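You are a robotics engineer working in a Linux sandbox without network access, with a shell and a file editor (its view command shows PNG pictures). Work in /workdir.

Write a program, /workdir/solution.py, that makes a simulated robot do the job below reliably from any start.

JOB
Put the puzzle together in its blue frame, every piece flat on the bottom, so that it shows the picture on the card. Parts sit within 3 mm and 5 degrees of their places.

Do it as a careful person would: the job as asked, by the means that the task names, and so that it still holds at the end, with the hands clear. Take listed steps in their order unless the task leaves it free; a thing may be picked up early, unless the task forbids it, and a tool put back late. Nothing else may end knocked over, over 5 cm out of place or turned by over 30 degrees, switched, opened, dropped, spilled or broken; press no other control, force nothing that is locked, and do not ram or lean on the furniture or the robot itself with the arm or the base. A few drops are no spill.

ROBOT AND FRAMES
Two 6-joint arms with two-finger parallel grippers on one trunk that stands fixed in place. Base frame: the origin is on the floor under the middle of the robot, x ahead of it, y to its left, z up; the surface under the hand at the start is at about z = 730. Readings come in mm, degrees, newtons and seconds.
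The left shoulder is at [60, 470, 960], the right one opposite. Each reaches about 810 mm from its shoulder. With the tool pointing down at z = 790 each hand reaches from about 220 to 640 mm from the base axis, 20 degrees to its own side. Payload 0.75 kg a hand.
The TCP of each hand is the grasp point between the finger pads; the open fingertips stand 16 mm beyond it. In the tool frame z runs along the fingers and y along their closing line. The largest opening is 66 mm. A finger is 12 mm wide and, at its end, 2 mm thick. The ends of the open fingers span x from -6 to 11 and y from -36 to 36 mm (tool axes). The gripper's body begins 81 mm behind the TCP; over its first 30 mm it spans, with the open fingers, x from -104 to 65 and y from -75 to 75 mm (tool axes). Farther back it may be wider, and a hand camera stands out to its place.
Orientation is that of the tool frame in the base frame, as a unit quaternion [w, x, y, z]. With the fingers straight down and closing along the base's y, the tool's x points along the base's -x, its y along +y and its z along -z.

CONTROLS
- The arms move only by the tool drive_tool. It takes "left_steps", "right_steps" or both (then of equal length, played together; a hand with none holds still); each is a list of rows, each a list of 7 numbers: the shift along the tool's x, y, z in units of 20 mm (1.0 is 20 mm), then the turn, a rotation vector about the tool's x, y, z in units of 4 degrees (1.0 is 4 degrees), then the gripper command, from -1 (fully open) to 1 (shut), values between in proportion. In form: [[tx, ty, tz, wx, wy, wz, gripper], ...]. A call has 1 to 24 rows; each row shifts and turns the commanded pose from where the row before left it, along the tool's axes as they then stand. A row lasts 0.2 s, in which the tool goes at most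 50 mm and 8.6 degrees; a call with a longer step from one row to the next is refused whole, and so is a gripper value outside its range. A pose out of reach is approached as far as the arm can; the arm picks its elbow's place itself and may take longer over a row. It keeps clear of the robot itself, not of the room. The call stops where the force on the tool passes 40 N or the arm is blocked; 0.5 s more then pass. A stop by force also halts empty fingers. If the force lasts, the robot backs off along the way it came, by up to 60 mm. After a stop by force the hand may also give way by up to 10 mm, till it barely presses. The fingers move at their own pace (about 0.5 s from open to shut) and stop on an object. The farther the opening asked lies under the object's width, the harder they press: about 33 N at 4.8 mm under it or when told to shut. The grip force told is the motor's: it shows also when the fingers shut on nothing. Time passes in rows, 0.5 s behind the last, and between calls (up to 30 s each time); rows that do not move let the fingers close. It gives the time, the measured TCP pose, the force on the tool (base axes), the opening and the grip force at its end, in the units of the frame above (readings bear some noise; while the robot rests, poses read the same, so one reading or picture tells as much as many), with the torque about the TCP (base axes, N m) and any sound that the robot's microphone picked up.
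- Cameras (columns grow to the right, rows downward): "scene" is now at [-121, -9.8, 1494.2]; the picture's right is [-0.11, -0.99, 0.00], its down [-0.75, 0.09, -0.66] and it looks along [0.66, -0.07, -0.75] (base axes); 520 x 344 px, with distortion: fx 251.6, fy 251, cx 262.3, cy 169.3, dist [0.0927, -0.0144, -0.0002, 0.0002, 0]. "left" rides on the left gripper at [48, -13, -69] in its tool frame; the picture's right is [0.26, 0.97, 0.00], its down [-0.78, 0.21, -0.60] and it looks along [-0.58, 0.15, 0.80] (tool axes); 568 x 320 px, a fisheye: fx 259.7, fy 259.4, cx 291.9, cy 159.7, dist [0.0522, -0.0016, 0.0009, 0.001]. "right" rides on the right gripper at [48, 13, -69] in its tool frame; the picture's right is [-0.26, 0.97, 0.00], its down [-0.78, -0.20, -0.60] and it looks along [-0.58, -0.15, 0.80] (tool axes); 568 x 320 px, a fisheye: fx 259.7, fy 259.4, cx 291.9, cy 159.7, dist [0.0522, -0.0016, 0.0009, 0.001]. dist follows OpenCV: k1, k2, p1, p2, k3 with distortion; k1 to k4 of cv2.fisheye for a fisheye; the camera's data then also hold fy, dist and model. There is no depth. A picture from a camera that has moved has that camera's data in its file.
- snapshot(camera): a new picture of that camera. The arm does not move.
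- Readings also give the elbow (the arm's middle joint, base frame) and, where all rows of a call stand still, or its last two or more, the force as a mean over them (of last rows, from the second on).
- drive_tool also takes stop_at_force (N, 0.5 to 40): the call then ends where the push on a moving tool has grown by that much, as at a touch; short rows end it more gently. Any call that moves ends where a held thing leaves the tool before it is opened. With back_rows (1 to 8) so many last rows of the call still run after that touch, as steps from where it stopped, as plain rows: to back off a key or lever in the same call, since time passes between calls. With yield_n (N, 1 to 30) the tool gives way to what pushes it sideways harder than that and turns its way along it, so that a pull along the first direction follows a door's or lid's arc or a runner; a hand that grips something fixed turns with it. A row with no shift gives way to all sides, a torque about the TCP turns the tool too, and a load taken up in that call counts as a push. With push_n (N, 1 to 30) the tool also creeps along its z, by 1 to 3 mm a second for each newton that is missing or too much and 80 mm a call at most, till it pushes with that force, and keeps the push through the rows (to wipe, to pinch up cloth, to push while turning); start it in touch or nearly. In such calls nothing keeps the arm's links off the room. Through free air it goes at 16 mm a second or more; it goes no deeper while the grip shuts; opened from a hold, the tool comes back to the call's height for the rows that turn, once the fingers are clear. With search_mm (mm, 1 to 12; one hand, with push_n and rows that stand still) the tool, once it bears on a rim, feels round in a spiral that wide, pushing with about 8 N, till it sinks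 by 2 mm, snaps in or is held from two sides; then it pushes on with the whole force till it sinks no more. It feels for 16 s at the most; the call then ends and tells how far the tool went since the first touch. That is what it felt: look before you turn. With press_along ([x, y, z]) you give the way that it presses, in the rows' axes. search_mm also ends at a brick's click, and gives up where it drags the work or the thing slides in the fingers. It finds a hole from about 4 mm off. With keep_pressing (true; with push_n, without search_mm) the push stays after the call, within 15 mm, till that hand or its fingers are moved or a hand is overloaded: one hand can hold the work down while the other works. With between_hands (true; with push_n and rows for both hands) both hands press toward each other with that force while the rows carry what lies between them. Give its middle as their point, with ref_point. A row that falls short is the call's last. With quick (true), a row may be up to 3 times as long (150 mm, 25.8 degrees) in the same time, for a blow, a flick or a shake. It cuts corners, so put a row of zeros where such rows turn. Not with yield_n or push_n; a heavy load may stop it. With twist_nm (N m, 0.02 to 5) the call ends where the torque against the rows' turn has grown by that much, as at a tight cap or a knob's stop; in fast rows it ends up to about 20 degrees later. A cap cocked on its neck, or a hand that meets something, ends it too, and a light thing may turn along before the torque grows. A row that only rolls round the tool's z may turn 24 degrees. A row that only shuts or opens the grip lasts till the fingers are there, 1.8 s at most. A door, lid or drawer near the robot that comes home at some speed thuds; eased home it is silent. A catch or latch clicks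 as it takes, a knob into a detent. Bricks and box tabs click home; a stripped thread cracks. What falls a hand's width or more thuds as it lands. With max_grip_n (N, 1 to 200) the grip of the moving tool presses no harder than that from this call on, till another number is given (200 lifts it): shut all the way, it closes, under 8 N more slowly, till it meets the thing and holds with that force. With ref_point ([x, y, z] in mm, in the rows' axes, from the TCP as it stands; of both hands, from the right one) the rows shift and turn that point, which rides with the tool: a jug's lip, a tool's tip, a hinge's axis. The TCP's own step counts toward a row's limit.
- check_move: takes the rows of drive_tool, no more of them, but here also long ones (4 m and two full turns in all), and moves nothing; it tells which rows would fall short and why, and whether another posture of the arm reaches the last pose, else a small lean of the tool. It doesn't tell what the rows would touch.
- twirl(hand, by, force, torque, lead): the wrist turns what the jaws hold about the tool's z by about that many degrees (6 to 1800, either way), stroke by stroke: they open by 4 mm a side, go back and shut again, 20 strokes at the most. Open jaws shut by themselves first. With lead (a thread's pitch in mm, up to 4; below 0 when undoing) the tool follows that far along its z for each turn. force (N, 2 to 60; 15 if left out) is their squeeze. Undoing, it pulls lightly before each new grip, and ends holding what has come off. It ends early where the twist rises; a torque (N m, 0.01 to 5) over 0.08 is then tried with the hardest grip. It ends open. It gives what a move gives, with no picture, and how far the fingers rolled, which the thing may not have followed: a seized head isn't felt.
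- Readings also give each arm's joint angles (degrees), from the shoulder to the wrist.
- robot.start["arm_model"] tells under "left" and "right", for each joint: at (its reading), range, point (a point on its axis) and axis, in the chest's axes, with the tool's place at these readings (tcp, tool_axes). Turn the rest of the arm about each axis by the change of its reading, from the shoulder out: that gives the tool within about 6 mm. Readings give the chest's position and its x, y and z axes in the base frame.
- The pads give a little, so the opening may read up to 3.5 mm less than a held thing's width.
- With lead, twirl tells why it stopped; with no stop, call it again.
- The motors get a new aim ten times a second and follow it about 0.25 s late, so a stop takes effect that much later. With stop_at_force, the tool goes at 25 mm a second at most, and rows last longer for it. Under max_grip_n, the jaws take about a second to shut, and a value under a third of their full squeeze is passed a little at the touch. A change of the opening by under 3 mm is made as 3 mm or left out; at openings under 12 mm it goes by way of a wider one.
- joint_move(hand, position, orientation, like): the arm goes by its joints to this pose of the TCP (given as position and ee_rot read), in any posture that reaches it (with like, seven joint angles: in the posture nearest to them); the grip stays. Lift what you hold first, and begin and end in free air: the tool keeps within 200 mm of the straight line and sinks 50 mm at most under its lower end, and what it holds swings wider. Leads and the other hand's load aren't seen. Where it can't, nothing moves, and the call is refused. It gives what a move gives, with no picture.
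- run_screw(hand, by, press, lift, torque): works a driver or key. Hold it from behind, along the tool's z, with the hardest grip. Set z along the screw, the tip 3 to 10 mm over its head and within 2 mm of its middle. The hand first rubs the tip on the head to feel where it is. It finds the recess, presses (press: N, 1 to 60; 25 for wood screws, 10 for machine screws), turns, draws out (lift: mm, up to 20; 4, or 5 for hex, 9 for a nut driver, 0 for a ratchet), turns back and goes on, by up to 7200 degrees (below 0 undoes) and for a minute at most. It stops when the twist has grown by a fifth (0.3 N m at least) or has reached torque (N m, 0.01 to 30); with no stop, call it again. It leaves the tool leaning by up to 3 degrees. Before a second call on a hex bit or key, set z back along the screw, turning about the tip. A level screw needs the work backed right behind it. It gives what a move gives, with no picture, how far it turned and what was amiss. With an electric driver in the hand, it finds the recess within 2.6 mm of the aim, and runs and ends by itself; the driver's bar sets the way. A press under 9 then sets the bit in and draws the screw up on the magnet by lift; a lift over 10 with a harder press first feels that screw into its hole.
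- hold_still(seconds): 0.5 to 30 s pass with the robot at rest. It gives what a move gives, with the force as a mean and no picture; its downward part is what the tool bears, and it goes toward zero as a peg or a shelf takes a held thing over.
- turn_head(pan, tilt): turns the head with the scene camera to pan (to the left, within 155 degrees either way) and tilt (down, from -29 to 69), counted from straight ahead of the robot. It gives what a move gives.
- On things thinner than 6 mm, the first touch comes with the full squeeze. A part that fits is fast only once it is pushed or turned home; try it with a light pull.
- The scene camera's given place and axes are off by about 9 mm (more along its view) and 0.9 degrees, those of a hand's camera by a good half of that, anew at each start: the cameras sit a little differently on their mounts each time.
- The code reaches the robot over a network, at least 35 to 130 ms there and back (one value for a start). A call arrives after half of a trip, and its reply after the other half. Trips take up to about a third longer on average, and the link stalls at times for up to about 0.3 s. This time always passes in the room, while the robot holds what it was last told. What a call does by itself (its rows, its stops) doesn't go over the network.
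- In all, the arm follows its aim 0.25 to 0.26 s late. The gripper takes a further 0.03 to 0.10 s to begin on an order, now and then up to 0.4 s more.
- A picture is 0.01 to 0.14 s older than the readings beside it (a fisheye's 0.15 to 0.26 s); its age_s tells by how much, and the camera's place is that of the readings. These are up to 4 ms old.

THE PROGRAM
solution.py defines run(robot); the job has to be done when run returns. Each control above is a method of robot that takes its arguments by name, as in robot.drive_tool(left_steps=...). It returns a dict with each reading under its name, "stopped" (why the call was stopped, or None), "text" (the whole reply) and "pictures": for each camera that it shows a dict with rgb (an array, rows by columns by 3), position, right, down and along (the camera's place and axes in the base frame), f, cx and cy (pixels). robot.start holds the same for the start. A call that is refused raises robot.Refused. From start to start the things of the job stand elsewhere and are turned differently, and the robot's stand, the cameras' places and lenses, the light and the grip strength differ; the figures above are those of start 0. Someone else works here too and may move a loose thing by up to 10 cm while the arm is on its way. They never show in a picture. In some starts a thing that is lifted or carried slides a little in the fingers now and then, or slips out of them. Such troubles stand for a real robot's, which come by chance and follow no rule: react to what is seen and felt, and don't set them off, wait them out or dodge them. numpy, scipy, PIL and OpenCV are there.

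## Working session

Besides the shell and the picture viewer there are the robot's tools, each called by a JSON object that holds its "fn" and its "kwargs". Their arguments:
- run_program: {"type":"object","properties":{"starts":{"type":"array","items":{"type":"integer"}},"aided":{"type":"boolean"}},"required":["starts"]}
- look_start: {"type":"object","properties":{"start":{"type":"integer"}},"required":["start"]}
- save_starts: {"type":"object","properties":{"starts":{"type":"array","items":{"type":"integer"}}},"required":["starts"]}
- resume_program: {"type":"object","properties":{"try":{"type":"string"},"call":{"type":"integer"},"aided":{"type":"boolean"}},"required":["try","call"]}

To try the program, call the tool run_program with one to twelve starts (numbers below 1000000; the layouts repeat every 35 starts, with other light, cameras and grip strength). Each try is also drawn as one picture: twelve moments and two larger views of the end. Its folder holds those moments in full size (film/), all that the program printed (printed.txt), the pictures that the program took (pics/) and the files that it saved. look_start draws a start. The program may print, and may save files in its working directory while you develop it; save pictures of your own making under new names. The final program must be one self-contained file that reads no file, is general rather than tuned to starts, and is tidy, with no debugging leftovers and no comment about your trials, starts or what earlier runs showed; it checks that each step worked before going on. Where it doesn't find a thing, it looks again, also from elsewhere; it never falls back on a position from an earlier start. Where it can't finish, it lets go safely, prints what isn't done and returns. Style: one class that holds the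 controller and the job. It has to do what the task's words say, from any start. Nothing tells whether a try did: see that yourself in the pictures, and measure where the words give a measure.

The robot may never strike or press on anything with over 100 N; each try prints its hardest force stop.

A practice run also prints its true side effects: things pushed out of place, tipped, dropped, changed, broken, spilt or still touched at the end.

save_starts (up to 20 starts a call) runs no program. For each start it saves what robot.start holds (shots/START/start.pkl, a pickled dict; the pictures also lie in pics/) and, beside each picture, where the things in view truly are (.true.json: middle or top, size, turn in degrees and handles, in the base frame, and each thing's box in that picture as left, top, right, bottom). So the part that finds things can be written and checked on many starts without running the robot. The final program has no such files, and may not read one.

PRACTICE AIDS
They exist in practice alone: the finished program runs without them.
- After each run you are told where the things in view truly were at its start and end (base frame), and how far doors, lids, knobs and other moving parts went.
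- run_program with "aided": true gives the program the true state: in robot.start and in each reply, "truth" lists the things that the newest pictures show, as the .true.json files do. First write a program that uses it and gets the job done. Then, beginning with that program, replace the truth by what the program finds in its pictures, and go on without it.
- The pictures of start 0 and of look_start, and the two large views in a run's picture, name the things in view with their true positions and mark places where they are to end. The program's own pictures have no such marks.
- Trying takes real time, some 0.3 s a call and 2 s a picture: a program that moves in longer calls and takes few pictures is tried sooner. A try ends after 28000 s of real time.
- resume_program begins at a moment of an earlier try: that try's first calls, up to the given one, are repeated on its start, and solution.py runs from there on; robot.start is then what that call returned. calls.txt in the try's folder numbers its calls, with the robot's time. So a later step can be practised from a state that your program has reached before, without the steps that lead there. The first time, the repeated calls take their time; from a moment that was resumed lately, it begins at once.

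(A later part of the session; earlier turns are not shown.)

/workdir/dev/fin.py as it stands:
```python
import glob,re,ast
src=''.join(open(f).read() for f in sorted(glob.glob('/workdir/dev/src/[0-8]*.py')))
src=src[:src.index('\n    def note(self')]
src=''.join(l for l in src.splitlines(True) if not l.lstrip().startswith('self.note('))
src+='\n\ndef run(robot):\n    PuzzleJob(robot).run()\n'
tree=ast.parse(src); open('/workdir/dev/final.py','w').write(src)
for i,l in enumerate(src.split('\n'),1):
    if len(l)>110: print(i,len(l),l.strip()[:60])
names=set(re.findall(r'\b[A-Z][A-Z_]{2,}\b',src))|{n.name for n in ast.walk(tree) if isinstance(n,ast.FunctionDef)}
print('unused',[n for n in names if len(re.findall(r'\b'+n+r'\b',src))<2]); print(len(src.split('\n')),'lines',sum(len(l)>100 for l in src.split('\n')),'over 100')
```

```bash
cd /workdir/dev; python fin.py; sed -n 1,620p final.py
```

```text
unused ['__init__', 'INTER_LINEAR', 'BORDER_CONSTANT']
1903 lines 104 over 100
"""Assemble the harbour jigsaw in its blue frame, with two arms and their hand cameras.

Lengths are in mm and angles in degrees; a pose is a 4 x 4 matrix. The puzzle's axes start in the
middle of the finished picture's face: x to its right, y to its top, z up. Every piece is modelled
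in these axes, so a piece is in its place when its pose equals the frame's.
"""
import itertools
import re
from functools import partial
from types import SimpleNamespace

import cv2
import numpy as np
from scipy.ndimage import gaussian_filter1d
from scipy.optimize import least_squares
from scipy.spatial.transform import Rotation

# The arms.
SHOULDERS = {"left": np.array([60.0, 470.0, 960.0]), "right": np.array([60.0, -470.0, 960.0])}
UPPER_ARM, FOREARM, WRIST_TO_TCP, ELBOW_KINK = 305.9, 300.0, 199.7, 11.3
JOINT_RANGES = np.array([(-120, -50, 14, -115, 9, -171), (120, 70, 160, 115, 118, 171)])
MOST_LEAD = np.array([0.8, 1.5, 2.0, 2.0, 1.5, 2.0])  # of a joint's aim, against friction and sag
TIP = np.array([3.0, 0.0, 16.0])  # midway between the fingers' ends, in the tool's axes
FULL_OPENING = 66.0
PLATFORM_FRONT, PLATFORM_TOP = 160.0, 845.0  # the deck that carries the arms
HAND_BODY = np.array([(x, y, z) for xs, half, zs in (((-5, 11), 36, (16,)), ((40, 75), 35, (-55, -100)),
                                                    ((-104, 65), 75, (-81, -130)), ((-50, 50), 50, (-200,)))
                      for x in xs for y in (-half, half) for z in zs], float)

# The cut. Pieces are numbered from the bottom left, row by row.
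CUTS_X, CUTS_Y = (-100, -53, 1, 49, 100), (-75, -27, 26, 75)
KNOBS_Y = ((-56, -46, -51), (4.5, 4.5, -3), (53, 53, 55.5))  # per row, on the upright cuts
KNOBS_X = ((-74, -21, 30, 72), (-81.5, -31, 30, 69.5))  # per column, on the level cuts
KNOB_RADIUS, KNOB_REACH, KNOB_NECK, HALF_GAP = 6.6, 6.92, 4.85, 0.4
THICKNESS = 16.0
PIECES, RIM = range(12), 12  # the parts of the puzzle

# The frame, the board under it and the card.
RIM_OUTER, RIM_WIDTH, RIM_Z = np.array([118, 93]), 17.5, -8.7
FRAME_BLUE = (60, 100, 170)
BOARD_OUTER, BOARD_Z, TABLE_Z = np.array([370, 170]), -21.7, -30.5
FACE_HEIGHT = 760.5  # of the finished puzzle over the floor, roughly
CARD_SCALE, CARD_LEAN, CARD_HEIGHT, CARD_TOP = 1.38, 29.0, 850.0, 955.0
CARRY_HEIGHT = 800.0
LEANS = (-15, 0, 10, 18, 25, 31, 36)  # of the hand in a grip; the farther it has to reach, the more
SKEWS = ((0, 12), (0, -12), (8, 0), (-8, 0), (8, 12), (-8, -12))  # for the very edge of its reach
ROCKS = ((0, 10, 0), (8, 0, 0), (0, 16, 0), (12, 0, 0))  # turns of the hand that free a wedged finger
DETOUR_COST = 2.5  # of putting a piece down to grip it anew, in the planner's measure
MOST_MOVES = 90
ORDER = (8, 9, 10, 11, 4, 5, 6, 7, 0, 1, 2, 3)


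def turn(axis, angle):
    """Rotation matrix about the axis "x", "y" or "z"."""
    c, s = np.cos(np.radians(angle)), np.sin(np.radians(angle))
    if axis == "x":
        return np.array([[1, 0, 0], [0, c, -s], [0, s, c]])
    if axis == "y":
        return np.array([[c, 0, s], [0, 1, 0], [-s, 0, c]])
    return np.array([[c, -s, 0], [s, c, 0], [0, 0, 1]])


def pose(position=(0, 0, 0), rotation=np.eye(3)):
    matrix = np.eye(4)
    matrix[:3, :3], matrix[:3, 3] = rotation, position
    return matrix


def inverse(matrix):
    return pose(-matrix[:3, :3].T @ matrix[:3, 3], matrix[:3, :3].T)


def apply(matrix, points):
    return np.asarray(points, float) @ matrix[:3, :3].T + matrix[:3, 3]


def raised(matrix, height):
    return pose((0, 0, height)) @ matrix


def nudge(change, centre):
    """The pose that shifts by change[:3] and turns by change[3:] about a centre."""
    rotation = cv2.Rodrigues(np.radians(np.asarray(change[3:], float)))[0]
    return pose(centre - rotation @ centre + change[:3], rotation)


def change_of(matrix, centre):
    """The shift and turn that nudge() would need to make this pose."""
    angles = Rotation.from_matrix(matrix[:3, :3]).as_rotvec(degrees=True)
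    return np.r_[apply(matrix, centre) - centre, angles]


def unit(vectors):
    return vectors / (np.linalg.norm(vectors, axis=-1, keepdims=True) + 1e-12)


def grid(*axes):
    return np.stack(np.meshgrid(*axes, indexing="ij"), -1).reshape(-1, len(axes))


def sample(image, pixels, outside=0):
    pixels = np.asarray(pixels, np.float32)
    return cv2.remap(image, pixels[..., 0], pixels[..., 1], cv2.INTER_LINEAR,
                     borderValue=(outside,) * 4)


def chroma(rgb):
    """Two colour coordinates, blue to red and purple to green, that shade hardly changes."""
    rgb = np.asarray(rgb, np.float32)
    red, green, blue = rgb[..., 0], rgb[..., 1], rgb[..., 2]
    total = red + green + blue + 20
    return np.stack([(red - blue) / total, 0.58 * (2 * green - red - blue) / total], -1)


def likeness(seen, expected, shade):
    """From 1 down to 0: how well a chroma fits the expected one.

    Glare may have paled it, and deep shade (from 0 to 1) may have made it warmer.
    """
    share = (seen * expected).sum(-1) / ((expected ** 2).sum(-1) + 1e-6)
    miss = seen - np.clip(share, 0.45, 1.3)[..., None] * expected
    miss[..., 0] -= np.clip(miss[..., 0], 0, 0.07 * shade)
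    return np.exp(-(miss ** 2).sum(-1) / 0.09 ** 2)


def oval(x, y, half_x, half_y):
    angles = np.linspace(0, 2 * np.pi, 64, endpoint=False)
    return np.c_[x + half_x * np.cos(angles), y + half_y * np.sin(angles)]


def spiral(middle, radius):
    """A track of one and a half widening turns that ends in its middle."""
    angles, radii = np.arange(13) * np.pi / 4, np.r_[np.linspace(radius - 0.5, radius + 0.5, 12), 0]
    return middle + radii[:, None] * np.c_[np.cos(angles), np.sin(angles)]


def box(left, bottom, right, top):
    return np.array([(left, bottom), (right, bottom), (right, top), (left, top)], float)


def harbour_shapes():
    """The picture as coloured polygons from back to front, to be laid over sky and sea."""
    white, red, yellow = (250, 250, 250), (220, 48, 42), (250, 205, 30)
    orange, brown = (248, 145, 28), (80, 55, 40)
    shapes = [(None, box(-100, -75, 100, -12)),
              ((132, 102, 178), [(-100, -12), (-14, -12), (-32, 10.8), (-56, 4.4), (-80, 14.9),
                                 (-100, 5.8)]),
              (yellow, oval(-73.5, 48.05, 10.6, 10.6))]
    along = np.linspace(0, 20, 21)
    swell = np.c_[along, -1.1 * np.sin(0.6 * along)]
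    wave = np.r_[swell - (0, 0.5), swell[::-1] + (0, 0.5)]
    shapes += [(white, wave + start) for start in (
        (-86, -21), (-62, -33), (12, -39), (-88, -51), (-64, -63), (-14, -57), (10, -69), (-12, -27))]
    ray = np.array([(12, -2.3), (22.3, 0), (12, 2.3)])
    shapes += [(orange, ray @ turn("z", angle)[:2, :2] + (-73.5, 48.05))
               for angle in range(0, 360, 30)]
    shapes += [(white, oval(*cloud)) for cloud in (
        (-34, 55.5, 9.1, 6.9), (-23, 60, 10.9, 8.4), (-12, 54.7, 9.1, 6.9),
        (84, 21, 7.1, 5.4), (93, 24, 9, 6.9))]
    shapes += [(colour, oval(28, 52.4, half, 17.9)) for colour, half in (
        (red, 17), (yellow, 12.8), (red, 8.3), (yellow, 4))]
    shapes += [((140, 85, 42), box(24, 20.3, 32.1, 27)),
               ((82, 172, 72), [(20, -75), (100, -75), (100, -24), (76, -18), (50, -24), (32, -45)]),
               ((240, 215, 145), [(8, -75), (48, -75), (40.2, -63), (26, -54)])]
    for stripe in range(6):
        levels = np.array([stripe, stripe + 1]) / 6
        (top, bottom), (upper, lower) = 40.25 - 70.4 * levels, 6.45 + 3.65 * levels
        shapes.append((red if stripe % 2 else white, [(68 - lower, bottom), (68 + lower, bottom),
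                                                    (68 + upper, top), (68 - upper, top)]))
    shapes += [((255, 228, 50), box(63, 40.25, 73.15, 49.3)),
               ((52, 52, 68), [(60, 49.3), (76, 49.3), (68.1, 60)])]
    shapes += [((205, 48, 35), [(-48.1, -48.3), (-9, -48.3), (-0.2, -34.5), (-55.8, -34.5)]),
               (brown, box(-28.5, -34.5, -27.4, 30)),
               ((255, 250, 235), [(-26.1, -30.1), (2.5, -30.1), (-26.1, 28.3)]),
               ((250, 162, 28), [(-53.1, -30.1), (-29.8, -30.1), (-29.8, 18.3)]),
               (orange, oval(-78, -56.25, 12, 6.9)),
               (orange, [(-69.6, -56.25), (-57.7, -63), (-57.7, -49.5)]),
               (brown, oval(-84.5, -54.9, 1.25, 1.25))]
    for x, y in ((80, -42), (60, -51), (86, -61.4)):
        shapes += [((212, 62, 160), oval(x + 3.4 * np.cos(angle), y + 3.4 * np.sin(angle), 2.25, 2.25))
                   for angle in np.arange(6) * np.pi / 3]
        shapes.append(((255, 218, 60), oval(x, y, 1.9, 1.9)))
    return [(colour, np.array(corners, float)) for colour, corners in shapes]


def paint(image, corners, colour):
    """Fill a polygon on an image of the puzzle, which has 8 pixels to the mm."""
    pixels = (corners * (8, -8) + (799.5, 599.5)) * 16
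    cv2.fillPoly(image, [np.round(pixels).astype(np.int32)], colour, shift=4)
    return image


def painted(image, points):
    """What an image of the puzzle holds at these points."""
    pixels = np.round(points[..., :2] * (8, -8) + (799.5, 599.5)).astype(int)
    columns, rows = np.clip(pixels[..., 0], 0, 1599), np.clip(pixels[..., 1], 0, 1199)
    return image[rows, columns].astype(np.float32)


def harbour_picture():
    picture = np.zeros((1200, 1600, 3), np.uint8)
    picture[:696] = np.linspace((110, 185, 240), (225, 240, 245), 696)[:, None]
    picture[696:] = np.linspace((50, 160, 205), (25, 85, 170), 504)[:, None]
    for colour, corners in harbour_shapes():
        if colour:
            paint(picture, corners, colour)
    return picture


def piece_sides(piece):
    """The bottom, right, top and left side of a piece.

    Each is (outward normal, distance of the cut along it, joint). The joint is None on the border,
    else (its point on the cut, 1 for a knob or -1 for a socket, the neighbouring piece).
    """
    row, column = divmod(piece, 4)
    (left, right), (bottom, top) = CUTS_X[column:column + 2], CUTS_Y[row:row + 2]
    sideways = -1 if (row + column) % 2 else 1
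    joints = (((KNOBS_X[row - 1][column], bottom), -sideways, piece - 4) if row > 0 else None,
              ((right, KNOBS_Y[row][column]), sideways, piece + 1) if column < 3 else None,
              ((KNOBS_X[row][column], top), -sideways, piece + 4) if row < 2 else None,
              ((left, KNOBS_Y[row][column - 1]), sideways, piece - 1) if column > 0 else None)
    normals = np.array([(0.0, -1.0), (1.0, 0.0), (0.0, 1.0), (-1.0, 0.0)])
    return list(zip(normals, (-bottom, right, top, -left), joints))


def piece_outline(piece):
    """The piece's outline as an anticlockwise polygon."""
    sides, corners = piece_sides(piece), []
    for (normal, distance, joint), (ahead, end, _) in zip(sides, sides[1:] + sides[:1]):
        if joint:
            point, kind, _ = joint
            radius, neck = KNOB_RADIUS - kind * HALF_GAP, KNOB_NECK - kind * HALF_GAP
            arc = np.linspace(-1, 1, 41)[:, None] * (np.pi - np.arcsin(neck / radius))
            foot = point - HALF_GAP * normal
            head = (point + radius * np.sin(arc) * ahead
                    + kind * (KNOB_REACH + radius * np.cos(arc)) * normal)
            corners += [foot - neck * ahead, *head, foot + neck * ahead]
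        corners.append((distance - HALF_GAP) * normal + (end - HALF_GAP) * ahead)
    return np.array(corners)


def along_polygon(corners, spacing):
    """Evenly spaced points on an anticlockwise polygon, and the outward normals there."""
    closed = np.r_[corners, corners[:1]]
    lengths = np.r_[0, np.cumsum(np.linalg.norm(np.diff(closed, axis=0), axis=1))]
    stops = np.arange(spacing / 2, lengths[-1], spacing)
    before, points, after = (np.stack([np.interp(stops + shift, lengths, closed[:, axis])
                                       for axis in (0, 1)], -1) for shift in (-0.8, 0, 0.8))
    smooth = (unit(points - before) * unit(after - points)).sum(1) > 0.95
    return points[smooth], unit(after - before)[smooth, ::-1] * (1, -1)


def make_edges(points, normals, inner, outer=None, z=0.0):
    """Edge samples: place, direction, outward normal and the chroma on either side.

    The outer chroma is NaN on an outline, where anything may lie beside the edge. A seam is an
    outline next to another piece, which shows as a dark line.
    """
    count = len(points)
    edges = np.zeros(count, [("point", float, 3), ("ahead", float, 3), ("normal", float, 3),
                             ("inner", float, 2), ("outer", float, 2), ("part", int), ("seam", bool)])
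    edges["point"], edges["normal"] = np.c_[points, np.full(count, z)], np.c_[normals, np.zeros(count)]
    edges["ahead"] = np.cross((0, 0, 1), edges["normal"])
    edges["inner"], edges["outer"] = chroma(inner), np.nan if outer is None else chroma(outer)
    return edges


def moved(edges, matrix):
    edges = edges.copy()
    edges["point"] = apply(matrix, edges["point"])
    for field in ("ahead", "normal"):
        edges[field] = edges[field] @ matrix[:3, :3].T
    return edges


def even_colour(picture, points, normals):
    """The colour just beside edge points, and whether it stays the same a little further on."""
    aside = normals[:, ::-1] * (1, -1)
    near = painted(picture, points + 0.3 * normals)
    others = [painted(picture, points + out * normals + side * aside)
              for out, side in ((0.9, 0), (1.5, 0), (0.7, 0.9), (0.7, -0.9))]
    return near, np.abs(others - near).max((0, 2)) < 12


def picture_edges(picture):
    """The clean colour edges inside the picture."""
    edges = []
    for _, corners in harbour_shapes():
        points, normals = along_polygon(corners, 1.5)
        inner, even_inside = even_colour(picture, points, -normals)
        outer, even_outside = even_colour(picture, points, normals)
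        keep = even_inside & even_outside & (np.abs(inner - outer).max(1) > 45)
        edges.append(make_edges(points[keep], normals[keep], inner[keep], outer[keep]))
    return np.concatenate(edges)


def piece_model(piece, picture, inside_edges):
    outline = piece_outline(piece)
    mask = paint(np.zeros(picture.shape[:2], np.uint8), outline, 1)
    points, normals = along_polygon(outline, 1.5)
    colour, even = even_colour(picture, points, -normals)
    own = painted(cv2.erode(mask, np.ones((25, 25)), borderValue=0), inside_edges["point"]) > 0
    edges = np.r_[make_edges(points[even], normals[even], colour[even]), inside_edges[own]]
    edges["part"] = piece
    row, column = divmod(piece, 4)
    return SimpleNamespace(
        outline=np.c_[outline, np.zeros(len(outline))], mask=mask, edges=edges,
        shallow_grips=piece_grips(piece, 5.5, LEANS),
        deep_grips=piece_grips(piece, 9.0, LEANS) + piece_grips(piece, 8.5, LEANS[-2:], SKEWS),
        centre=np.array([np.mean(CUTS_X[column:column + 2]), np.mean(CUTS_Y[row:row + 2]), 0]))


def forward(hand, joints):
    """The tool's pose at these joint angles."""
    waist = turn("z", joints[0])
    forearm = waist @ turn("y", joints[1] + joints[2] - 90)
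< truncated lines 320-336 >
...an2(rest[1, 0], -rest[2, 0]),
                               np.arccos(np.clip(rest[0, 0], -1, 1)),
                               np.arctan2(rest[0, 1], rest[0, 2])])
    return np.r_[waist, shoulder, dip + 90 - shoulder, wrist_joints]


def dead_band(joints):
    """How far each joint's aim has to come back before the joint follows it the other way."""
    return np.array([0.28, 1.0 + max(joints[1] - 35, 0) / 28, 0.7, 0.24, 0.4, 0.2])


def project(view, points):
    """The pixels at which a fisheye view shows these points."""
    local = apply(inverse(view.camera), points)
    radius = np.hypot(local[..., 0], local[..., 1]) + 1e-9
    angle = np.arctan2(radius, local[..., 2])
    scale = angle * np.polyval(view.distortion, np.minimum(angle, 1.5) ** 2) / radius
    return view.middle + view.focal * scale[..., None] * local[..., :2]


def finger_line(edge, opening, side, lengths):
    """Points on a finger's edge, in the tool's axes, at these distances from its start."""
    start, slope = {"end": ((7.8, 0, 16), (-1, 0, 0)),
                    "back": ((-1.9, 0, 16), (-0.355, 0.097, -1)),
                    "front": ((7.8, 2.28, 16), (0.208, 0.417, -1))}[edge]
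    return (np.add(start, (0, opening / 2, 0)) + np.outer(lengths, slope)) * (1, side, 1)


def finger_edges(opening):
    """The fingers' silhouette near their ends."""
    parts = []
    for side in (1, -1):
        for edge, lengths, outward in (("end", np.linspace(1.5, 8.2, 10), (0, 0, 1)),
                                       ("back", np.linspace(2, 32, 16), (-1, 0, 0)),
                                       ("front", np.linspace(2, 25, 16), (0.3, side, 0))):
            points = finger_line(edge, opening, side, lengths)
            edges = make_edges(points[:, :2], points[:, :2], (1, 1, 1))
            edges["point"], edges["ahead"], edges["normal"] = points, unit(points[1] - points[0]), outward
            parts.append(edges)
    return np.concatenate(parts)


def colour_features(hue):
    """Blue, warm and green channels that are about zero on the board, the table and bare card."""
    warmth, green = hue[..., 0], hue[..., 1]
    features = np.stack([np.maximum(0.03 - warmth, 0), np.maximum(warmth - 0.27, 0),
                         green - np.clip(green, -0.04, 0.06)], -1)
    return np.tanh(features * 4).astype(np.float32)


def upright(heading, lean=0.0):
    """The tool pointing down with its camera on the side `heading`; lean tips it that way."""
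    return turn("z", heading) @ turn("x", 180) @ turn("y", lean)


def piece_grips(piece, depth, leans, skews=((0, 0),)):
    """Ways to pinch a piece by the top of two flat sides, beside its knobs and sockets.

    A skew is a sideways tilt and a turn of the hand; the piece swings into line as the fingers shut.
    A grip's slack is how much higher the fingers may stay if something is in their way.
    """
    sides, grips = piece_sides(piece), []
    for first in (0, 1):
        (across, far, joint), (_, near, other) = sides[first], sides[first + 2]
        along, end, start = sides[first + 1][0], sides[first + 1][1], -sides[first - 1][1]
        joints = [each for each in (joint, other) if each]
        knobs = any(kind > 0 for _, kind, _ in joints)
        offsets = np.arange(0, (end - start) / 2 - 5, 0.5)
        for direction in (1, -1):
            clear = [offset for offset in offsets * direction
                     if all(abs((start + end) / 2 + offset - along @ point) >= (17.5 if knobs else 11)
                            for point, _, _ in joints)]
            if not clear:
                continue
            spot = across * (far - near) / 2 + along * ((start + end) / 2 + clear[0])
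            for facing, lean, (tilt, yaw) in itertools.product((along, -along), leans, skews):
                rotation = upright(np.degrees(np.arctan2(facing[1], facing[0])), lean)
                tip = np.r_[spot, 5 * abs(np.sin(np.radians(lean))) - depth]
                square = pose(tip - rotation @ TIP, rotation)
                tool = nudge((0, 0, 0, *(tilt * facing), yaw), tip) @ square
                cost = (abs(clear[0]) / 10 + 2 * knobs + (clear[0] * facing @ along < 0) * 0.3
                        + (abs(lean - 7) / 18) ** 2 + 2 * (lean < 0) + abs(tilt) / 2 + abs(yaw) / 4)
                grips.append(SimpleNamespace(tool=tool, swing=inverse(square) @ tool, facing=facing,
                                             width=far + near - 2 * HALF_GAP, cost=cost,
                                             slack=1.0 if tilt else depth - 4.5))
    return grips


class PuzzleJob:
    """The controller of both arms, what their cameras make out, and the job's steps."""

    def __init__(self, robot):
        self.robot = robot
        self.picture = harbour_picture()
        self.inside_edges = picture_edges(self.picture)
        self.models = [piece_model(piece, self.picture, self.inside_edges) for piece in PIECES]
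        self.rim_edges = make_edges(*along_polygon(box(*-RIM_OUTER, *RIM_OUTER), 2), FRAME_BLUE, z=RIM_Z)
        self.rim_edges["part"] = RIM
        self.templates = self.make_templates()
        self.frame = None  # its pose, level
        self.puzzle = None  # its pose as the arm at work sees it from close by
        self.card = None  # the pose of its picture
        self.loose = {}  # piece: where it was last seen, and how surely
        self.placed = {}  # piece: its pose in the frame
        self.failures = []  # grips that didn't work
        self.slides = []  # pieces that had to be slid before they could be gripped
        self.checks = []  # pieces that needed a closer look since the last one was moved
        self.arms = {hand: SimpleNamespace(
            hand=hand, offsets=np.zeros(6), lead=np.full(6, 0.25), command=-1.0, tints=[], held=None,
            parked=False) for hand in SHOULDERS}
        self.take_readings(robot.start)
        for arm in self.arms.values():
            arm.aim = arm.joints.copy()
            shot = robot.start["pictures"][arm.hand]
            axes = np.array([shot["right"], shot["down"], shot["along"]]).T
            camera = pose(shot["position"], Rotation.from_matrix(axes).as_matrix())
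            arm.mount = inverse(self.tool(arm)) @ camera

    # ---- Moving the arms ----

    def take_readings(self, reply):
        for hand, arm in self.arms.items():
            rotation = Rotation.from_quat(np.roll(reply[f"{hand}_ee_rot"], -1)).as_matrix()
            arm.joints = backward(hand, pose(reply[f"{hand}_position"], rotation))
            arm.opening = reply[f"{hand}_gripper_width"]

    def tool(self, arm):
        """Where the tool truly is: the readings, less the joints' estimated errors."""
        return forward(arm.hand, arm.joints + arm.offsets)

    def drive(self, arm, aims, rest=1):
        """Lead the commanded pose through these joint aims. False if the arm didn't get there."""
        aims = [arm.aim, *aims]
        aims += aims[-1:] * rest
        for first in range(0, len(aims) - 1, 24):
            part = aims[first:first + 25]
            rows = self.rows_between([forward(arm.hand, joints) for joints in part], arm.command)
            try:
                reply = self.robot.drive_tool(**{f"{arm.hand}_steps": rows})
            except self.robot.Refused:
                return False
            self.take_readings(reply)
            if reply["stopped"] or "short" in reply["text"]:
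                arm.aim = arm.joints.copy()
                return False
            arm.aim = part[-1]
        return True

    @staticmethod
    def rows_between(poses, command):
        steps = [change_of(inverse(a) @ b, np.zeros(3)) for a, b in zip(poses, poses[1:])]
        return [[*np.round(step / (20, 20, 20, 4, 4, 4), 7).tolist(), command] for step in steps]

    def set_opening(self, arm, opening):
        arm.command = float(np.clip(1 - 2 * opening / FULL_OPENING, -1, 1))
        self.drive(arm, [], rest=2)

    def step(self, arm, goal, pace=12.0, learn=0.5):
        """A short straight move to a true pose, allowing for the friction in each joint.

        arm.lead is how far an aim has to be ahead of a joint that turns forward. It learns from a
        share of what the move missed, which should be none where the hand may touch something.
        """
        target = backward(arm.hand, goal) - arm.offsets
        needed = target - arm.joints
        heading = np.sign(needed) * (abs(needed) > (0.02, 0.06, 0.05, 0.06, 0.06, 0.15))
        start = arm.joints + arm.lead + (heading - 1) / 2 * dead_band(target)
        change = change_of(goal @ inverse(self.tool(arm)), goal[:3, 3])
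        count = int(max(np.linalg.norm(change[:3]) / pace, np.linalg.norm(change[3:]) / 4)) + 1
        finished = self.drive(arm, [start + needed * part / count for part in range(1, count + 1)])
        arm.lead = arm.lead + learn * finished * np.clip(target - arm.joints, -0.8, 0.8)
        return finished

    def rub(self, arm, point, press, track):
        """Bear down with a point of the hand by about `press` newtons and slide it along a track of
        level shifts. Waist and wrist alone do the sliding, so that the push stays the same."""
        local, band = apply(inverse(self.tool(arm)), point), dead_band(arm.joints)
        slopes = np.stack([apply(forward(arm.hand, arm.joints + arm.offsets + 0.01 * axis), local) - point
                           for axis in np.eye(6)], 1) * 100
        levers = np.r_[0, -slopes[2, 1:3], 0, 0, 0]
        middle = arm.joints + arm.lead - band / 2 * (1, 0, 1, 1, 1, 1) + press * levers / (levers @ levers)
        turns = np.zeros((len(track) + 1, 6))
        turns[1:, [0, 4]] = np.linalg.lstsq(slopes[:2, [0, 4]], np.transpose(track), rcond=0.05)[0].T
        return self.drive(arm, list(middle + turns[1:] + np.sign(np.diff(turns, axis=0)) * band / 2), rest=0)

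    def clearance(self, tool):
        """How far the hand stays from the card."""
        body = apply(tool, HAND_BODY)
        if self.card is None:
            return max(body[:, 2].min() - CARD_TOP, 500 - body[:, 0].max())
        local = apply(inverse(self.card), body)
        return max(body[:, 2].min() - CARD_TOP, local[:, 2].min(),
                   local[:, 0].min() - 155, -155 - local[:, 0].max())

    def reachable(self, hand, tool, margin):
        """The joint angles for a pose if they keep a margin from their limits, else None."""
        joints = backward(hand, tool)
        room = np.r_[joints - JOINT_RANGES[0], JOINT_RANGES[1] - joints + self.arms[hand].offsets]
        return joints if room.min() > margin else None

    def leg(self, hand, start, end):
        """Joint angles that take the fingertips straight from pose to pose, or None."""
        first, last = backward(hand, start), backward(hand, end)
        tips = apply(start, TIP), apply(end, TIP)
        swing = np.linalg.norm(change_of(end @ inverse(start), TIP)[3:])
        count = int(max(np.linalg.norm(tips[1] - tips[0]) / 35, swing / 7)) + 1
        least_room = min(10, self.clearance(start), self.clearance(end)) - 1
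        while True:
            tools = [start]
            for part in np.arange(1, count + 1) / count:
                rotation = forward(hand, first + part * (last - first))[:3, :3]
                tools.append(pose(tips[0] + part * (tips[1] - tips[0]) - rotation @ TIP, rotation))
            rows = np.array(self.rows_between(tools, 0))
            if np.linalg.norm(rows[:, 3:6], axis=1).max() < 1.8:
                break
            count += 1 + count // 8
        path = [self.reachable(hand, tool, 1.0) for tool in tools[1:]]
        blocked = any(joints is None for joints in path)
        return None if blocked or min(map(self.clearance, tools)) < least_room else path

    def route(self, hand, start, goal):
        """A path that rises clear of the pieces, crosses over and comes down, or None."""
        def above(tool, height):
            return raised(tool, max(0.0, height - apply(tool, TIP)[2]))

        def drawn_in(tool):
            joints = backward(hand, tool)
            joints[1:5] = 20, 95, 0, 65
            return forward(hand, joints)

        up, over = above(start, CARRY_HEIGHT), above(goal, CARRY_HEIGHT)
        for detour in ([], [above(up, 880), above(over, 880)], [drawn_in(goal)],
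                       [drawn_in(start), drawn_in(goal)]):
            stops = [start, up, *detour, over, goal]
            legs = [self.leg(hand, a, b) for a, b in zip(stops, stops[1:]) if not np.allclose(a, b)]
            if all(legs):
                return [joints for leg in legs for joints in leg]
        return None

    def travel(self, arm, goal):
        """Take the tool to a true pose, with the other arm out of the way."""
        self.make_way(arm)
        arm.parked = False
        return self.follow(arm, self.route(arm.hand, self.tool(arm), goal))

    def make_way(self, arm):
        for other in self.arms.values():
            if other is not arm and not other.parked:
                self.park(other)

    def follow(self, arm, path):
        if not path:
            return path is not None
        path = np.array([arm.joints] + [joints - arm.offsets for joints in path])
        aims, heading = [], np.zeros(6)
        for joints, change in zip(path[1:], np.diff(path, axis=0)):
            heading = np.where(abs(change) > 0.05, np.sign(change), heading)
            aims.append(joints + arm.lead + (heading - 1) / 2 * dead_band(joints))
        finished = self.drive(arm, aims)
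        if finished:
            self.adapt(arm, path[-1] - arm.joints)
        return finished

    def adapt(self, arm, miss):
        """Learn from what the joints missed in free air. What is too much for friction is put down
        to the commanded pose, which a blocked move may have left elsewhere."""
        lead = arm.lead + miss - 0.3 * np.clip(miss, -1.5, 1.5)
        arm.lead = np.clip(lead, -MOST_LEAD, MOST_LEAD)
        arm.aim = arm.aim + arm.lead - lead

    def park(self, arm):
        joints = np.array([-8 if arm.hand == "left" else -12, 0, 95, 0, 80, 0], float)
        joints[5] = np.clip(arm.joints[5], -100, 100)
        goal = forward(arm.hand, joints)
        arm.parked = self.follow(arm, self.route(arm.hand, self.tool(arm), goal))

    def viewpoints(self, arm, target, distance, leans):
        """Reachable tool poses whose camera has a point in clear view, by heading and lean."""
        sight = np.array([-np.sin(np.radians(17)), 0, np.cos(np.radians(17))])
        found = {}
        for heading, lean in itertools.product(range(-180, 180, 45), leans):
            rotation = upright(heading, lean)
            tool = pose(target - rotation @ (arm.mount[:3, 3] + distance * sight), rotation)
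            if (self.reachable(arm.hand, tool, 8.0) is not None and self.clearance(tool) > 20
                    and apply(tool, HAND_BODY)[:, 0].min() > 175):
                found[heading, lean] = tool
        return found
```

```bash
cd /workdir/dev; grep -h "cling" ../runs/046*/notes.txt | awk '$4>0.4' | head -40
```

```text
451.4 cling -1 0.95 [ -4.78   0.94 -29.71]
451.4 cling 1 0.96 [  4.92   1.1  -29.68]
551.4 cling -1 0.96 [ -5.73   1.45 -28.17]
484.2 cling -1 0.52 [ -4.44   0.74 -29.24]
656.9 cling -1 0.95 [  5.8   -0.82 -27.75]
74.2 cling 1 0.46 [ -2.98  -2.52 -19.95]
219.8 cling 1 0.96 [  0.18  -3.59 -30.09]
510.6 cling -1 0.91 [ -4.48   0.13 -29.32]
510.6 cling 1 0.88 [  4.3    0.16 -29.54]
272.7 cling -1 0.46 [  0.77   0.66 -21.03]
375.6 cling -1 0.98 [ -2.49   0.84 -29.61]
375.6 cling 1 0.98 [  7.01   0.94 -29.64]
548.5 cling -1 0.98 [ -1.01  -3.76 -31.92]
615.9 cling -1 0.56 [  3.5    0.58 -30.93]
495.3 cling 1 0.75 [ -5.59  -0.13 -34.  ]
151.7 cling -1 0.87 [ -0.14  -5.59 -32.44]
393.2 cling 1 0.89 [  0.3    3.05 -31.36]
541.1 cling -1 0.92 [  1.69  -2.44 -29.57]
502.9 cling -1 0.88 [  2.91  -1.91 -31.1 ]
502.9 cling 1 0.54 [ -5.92  -2.05 -30.57]
```

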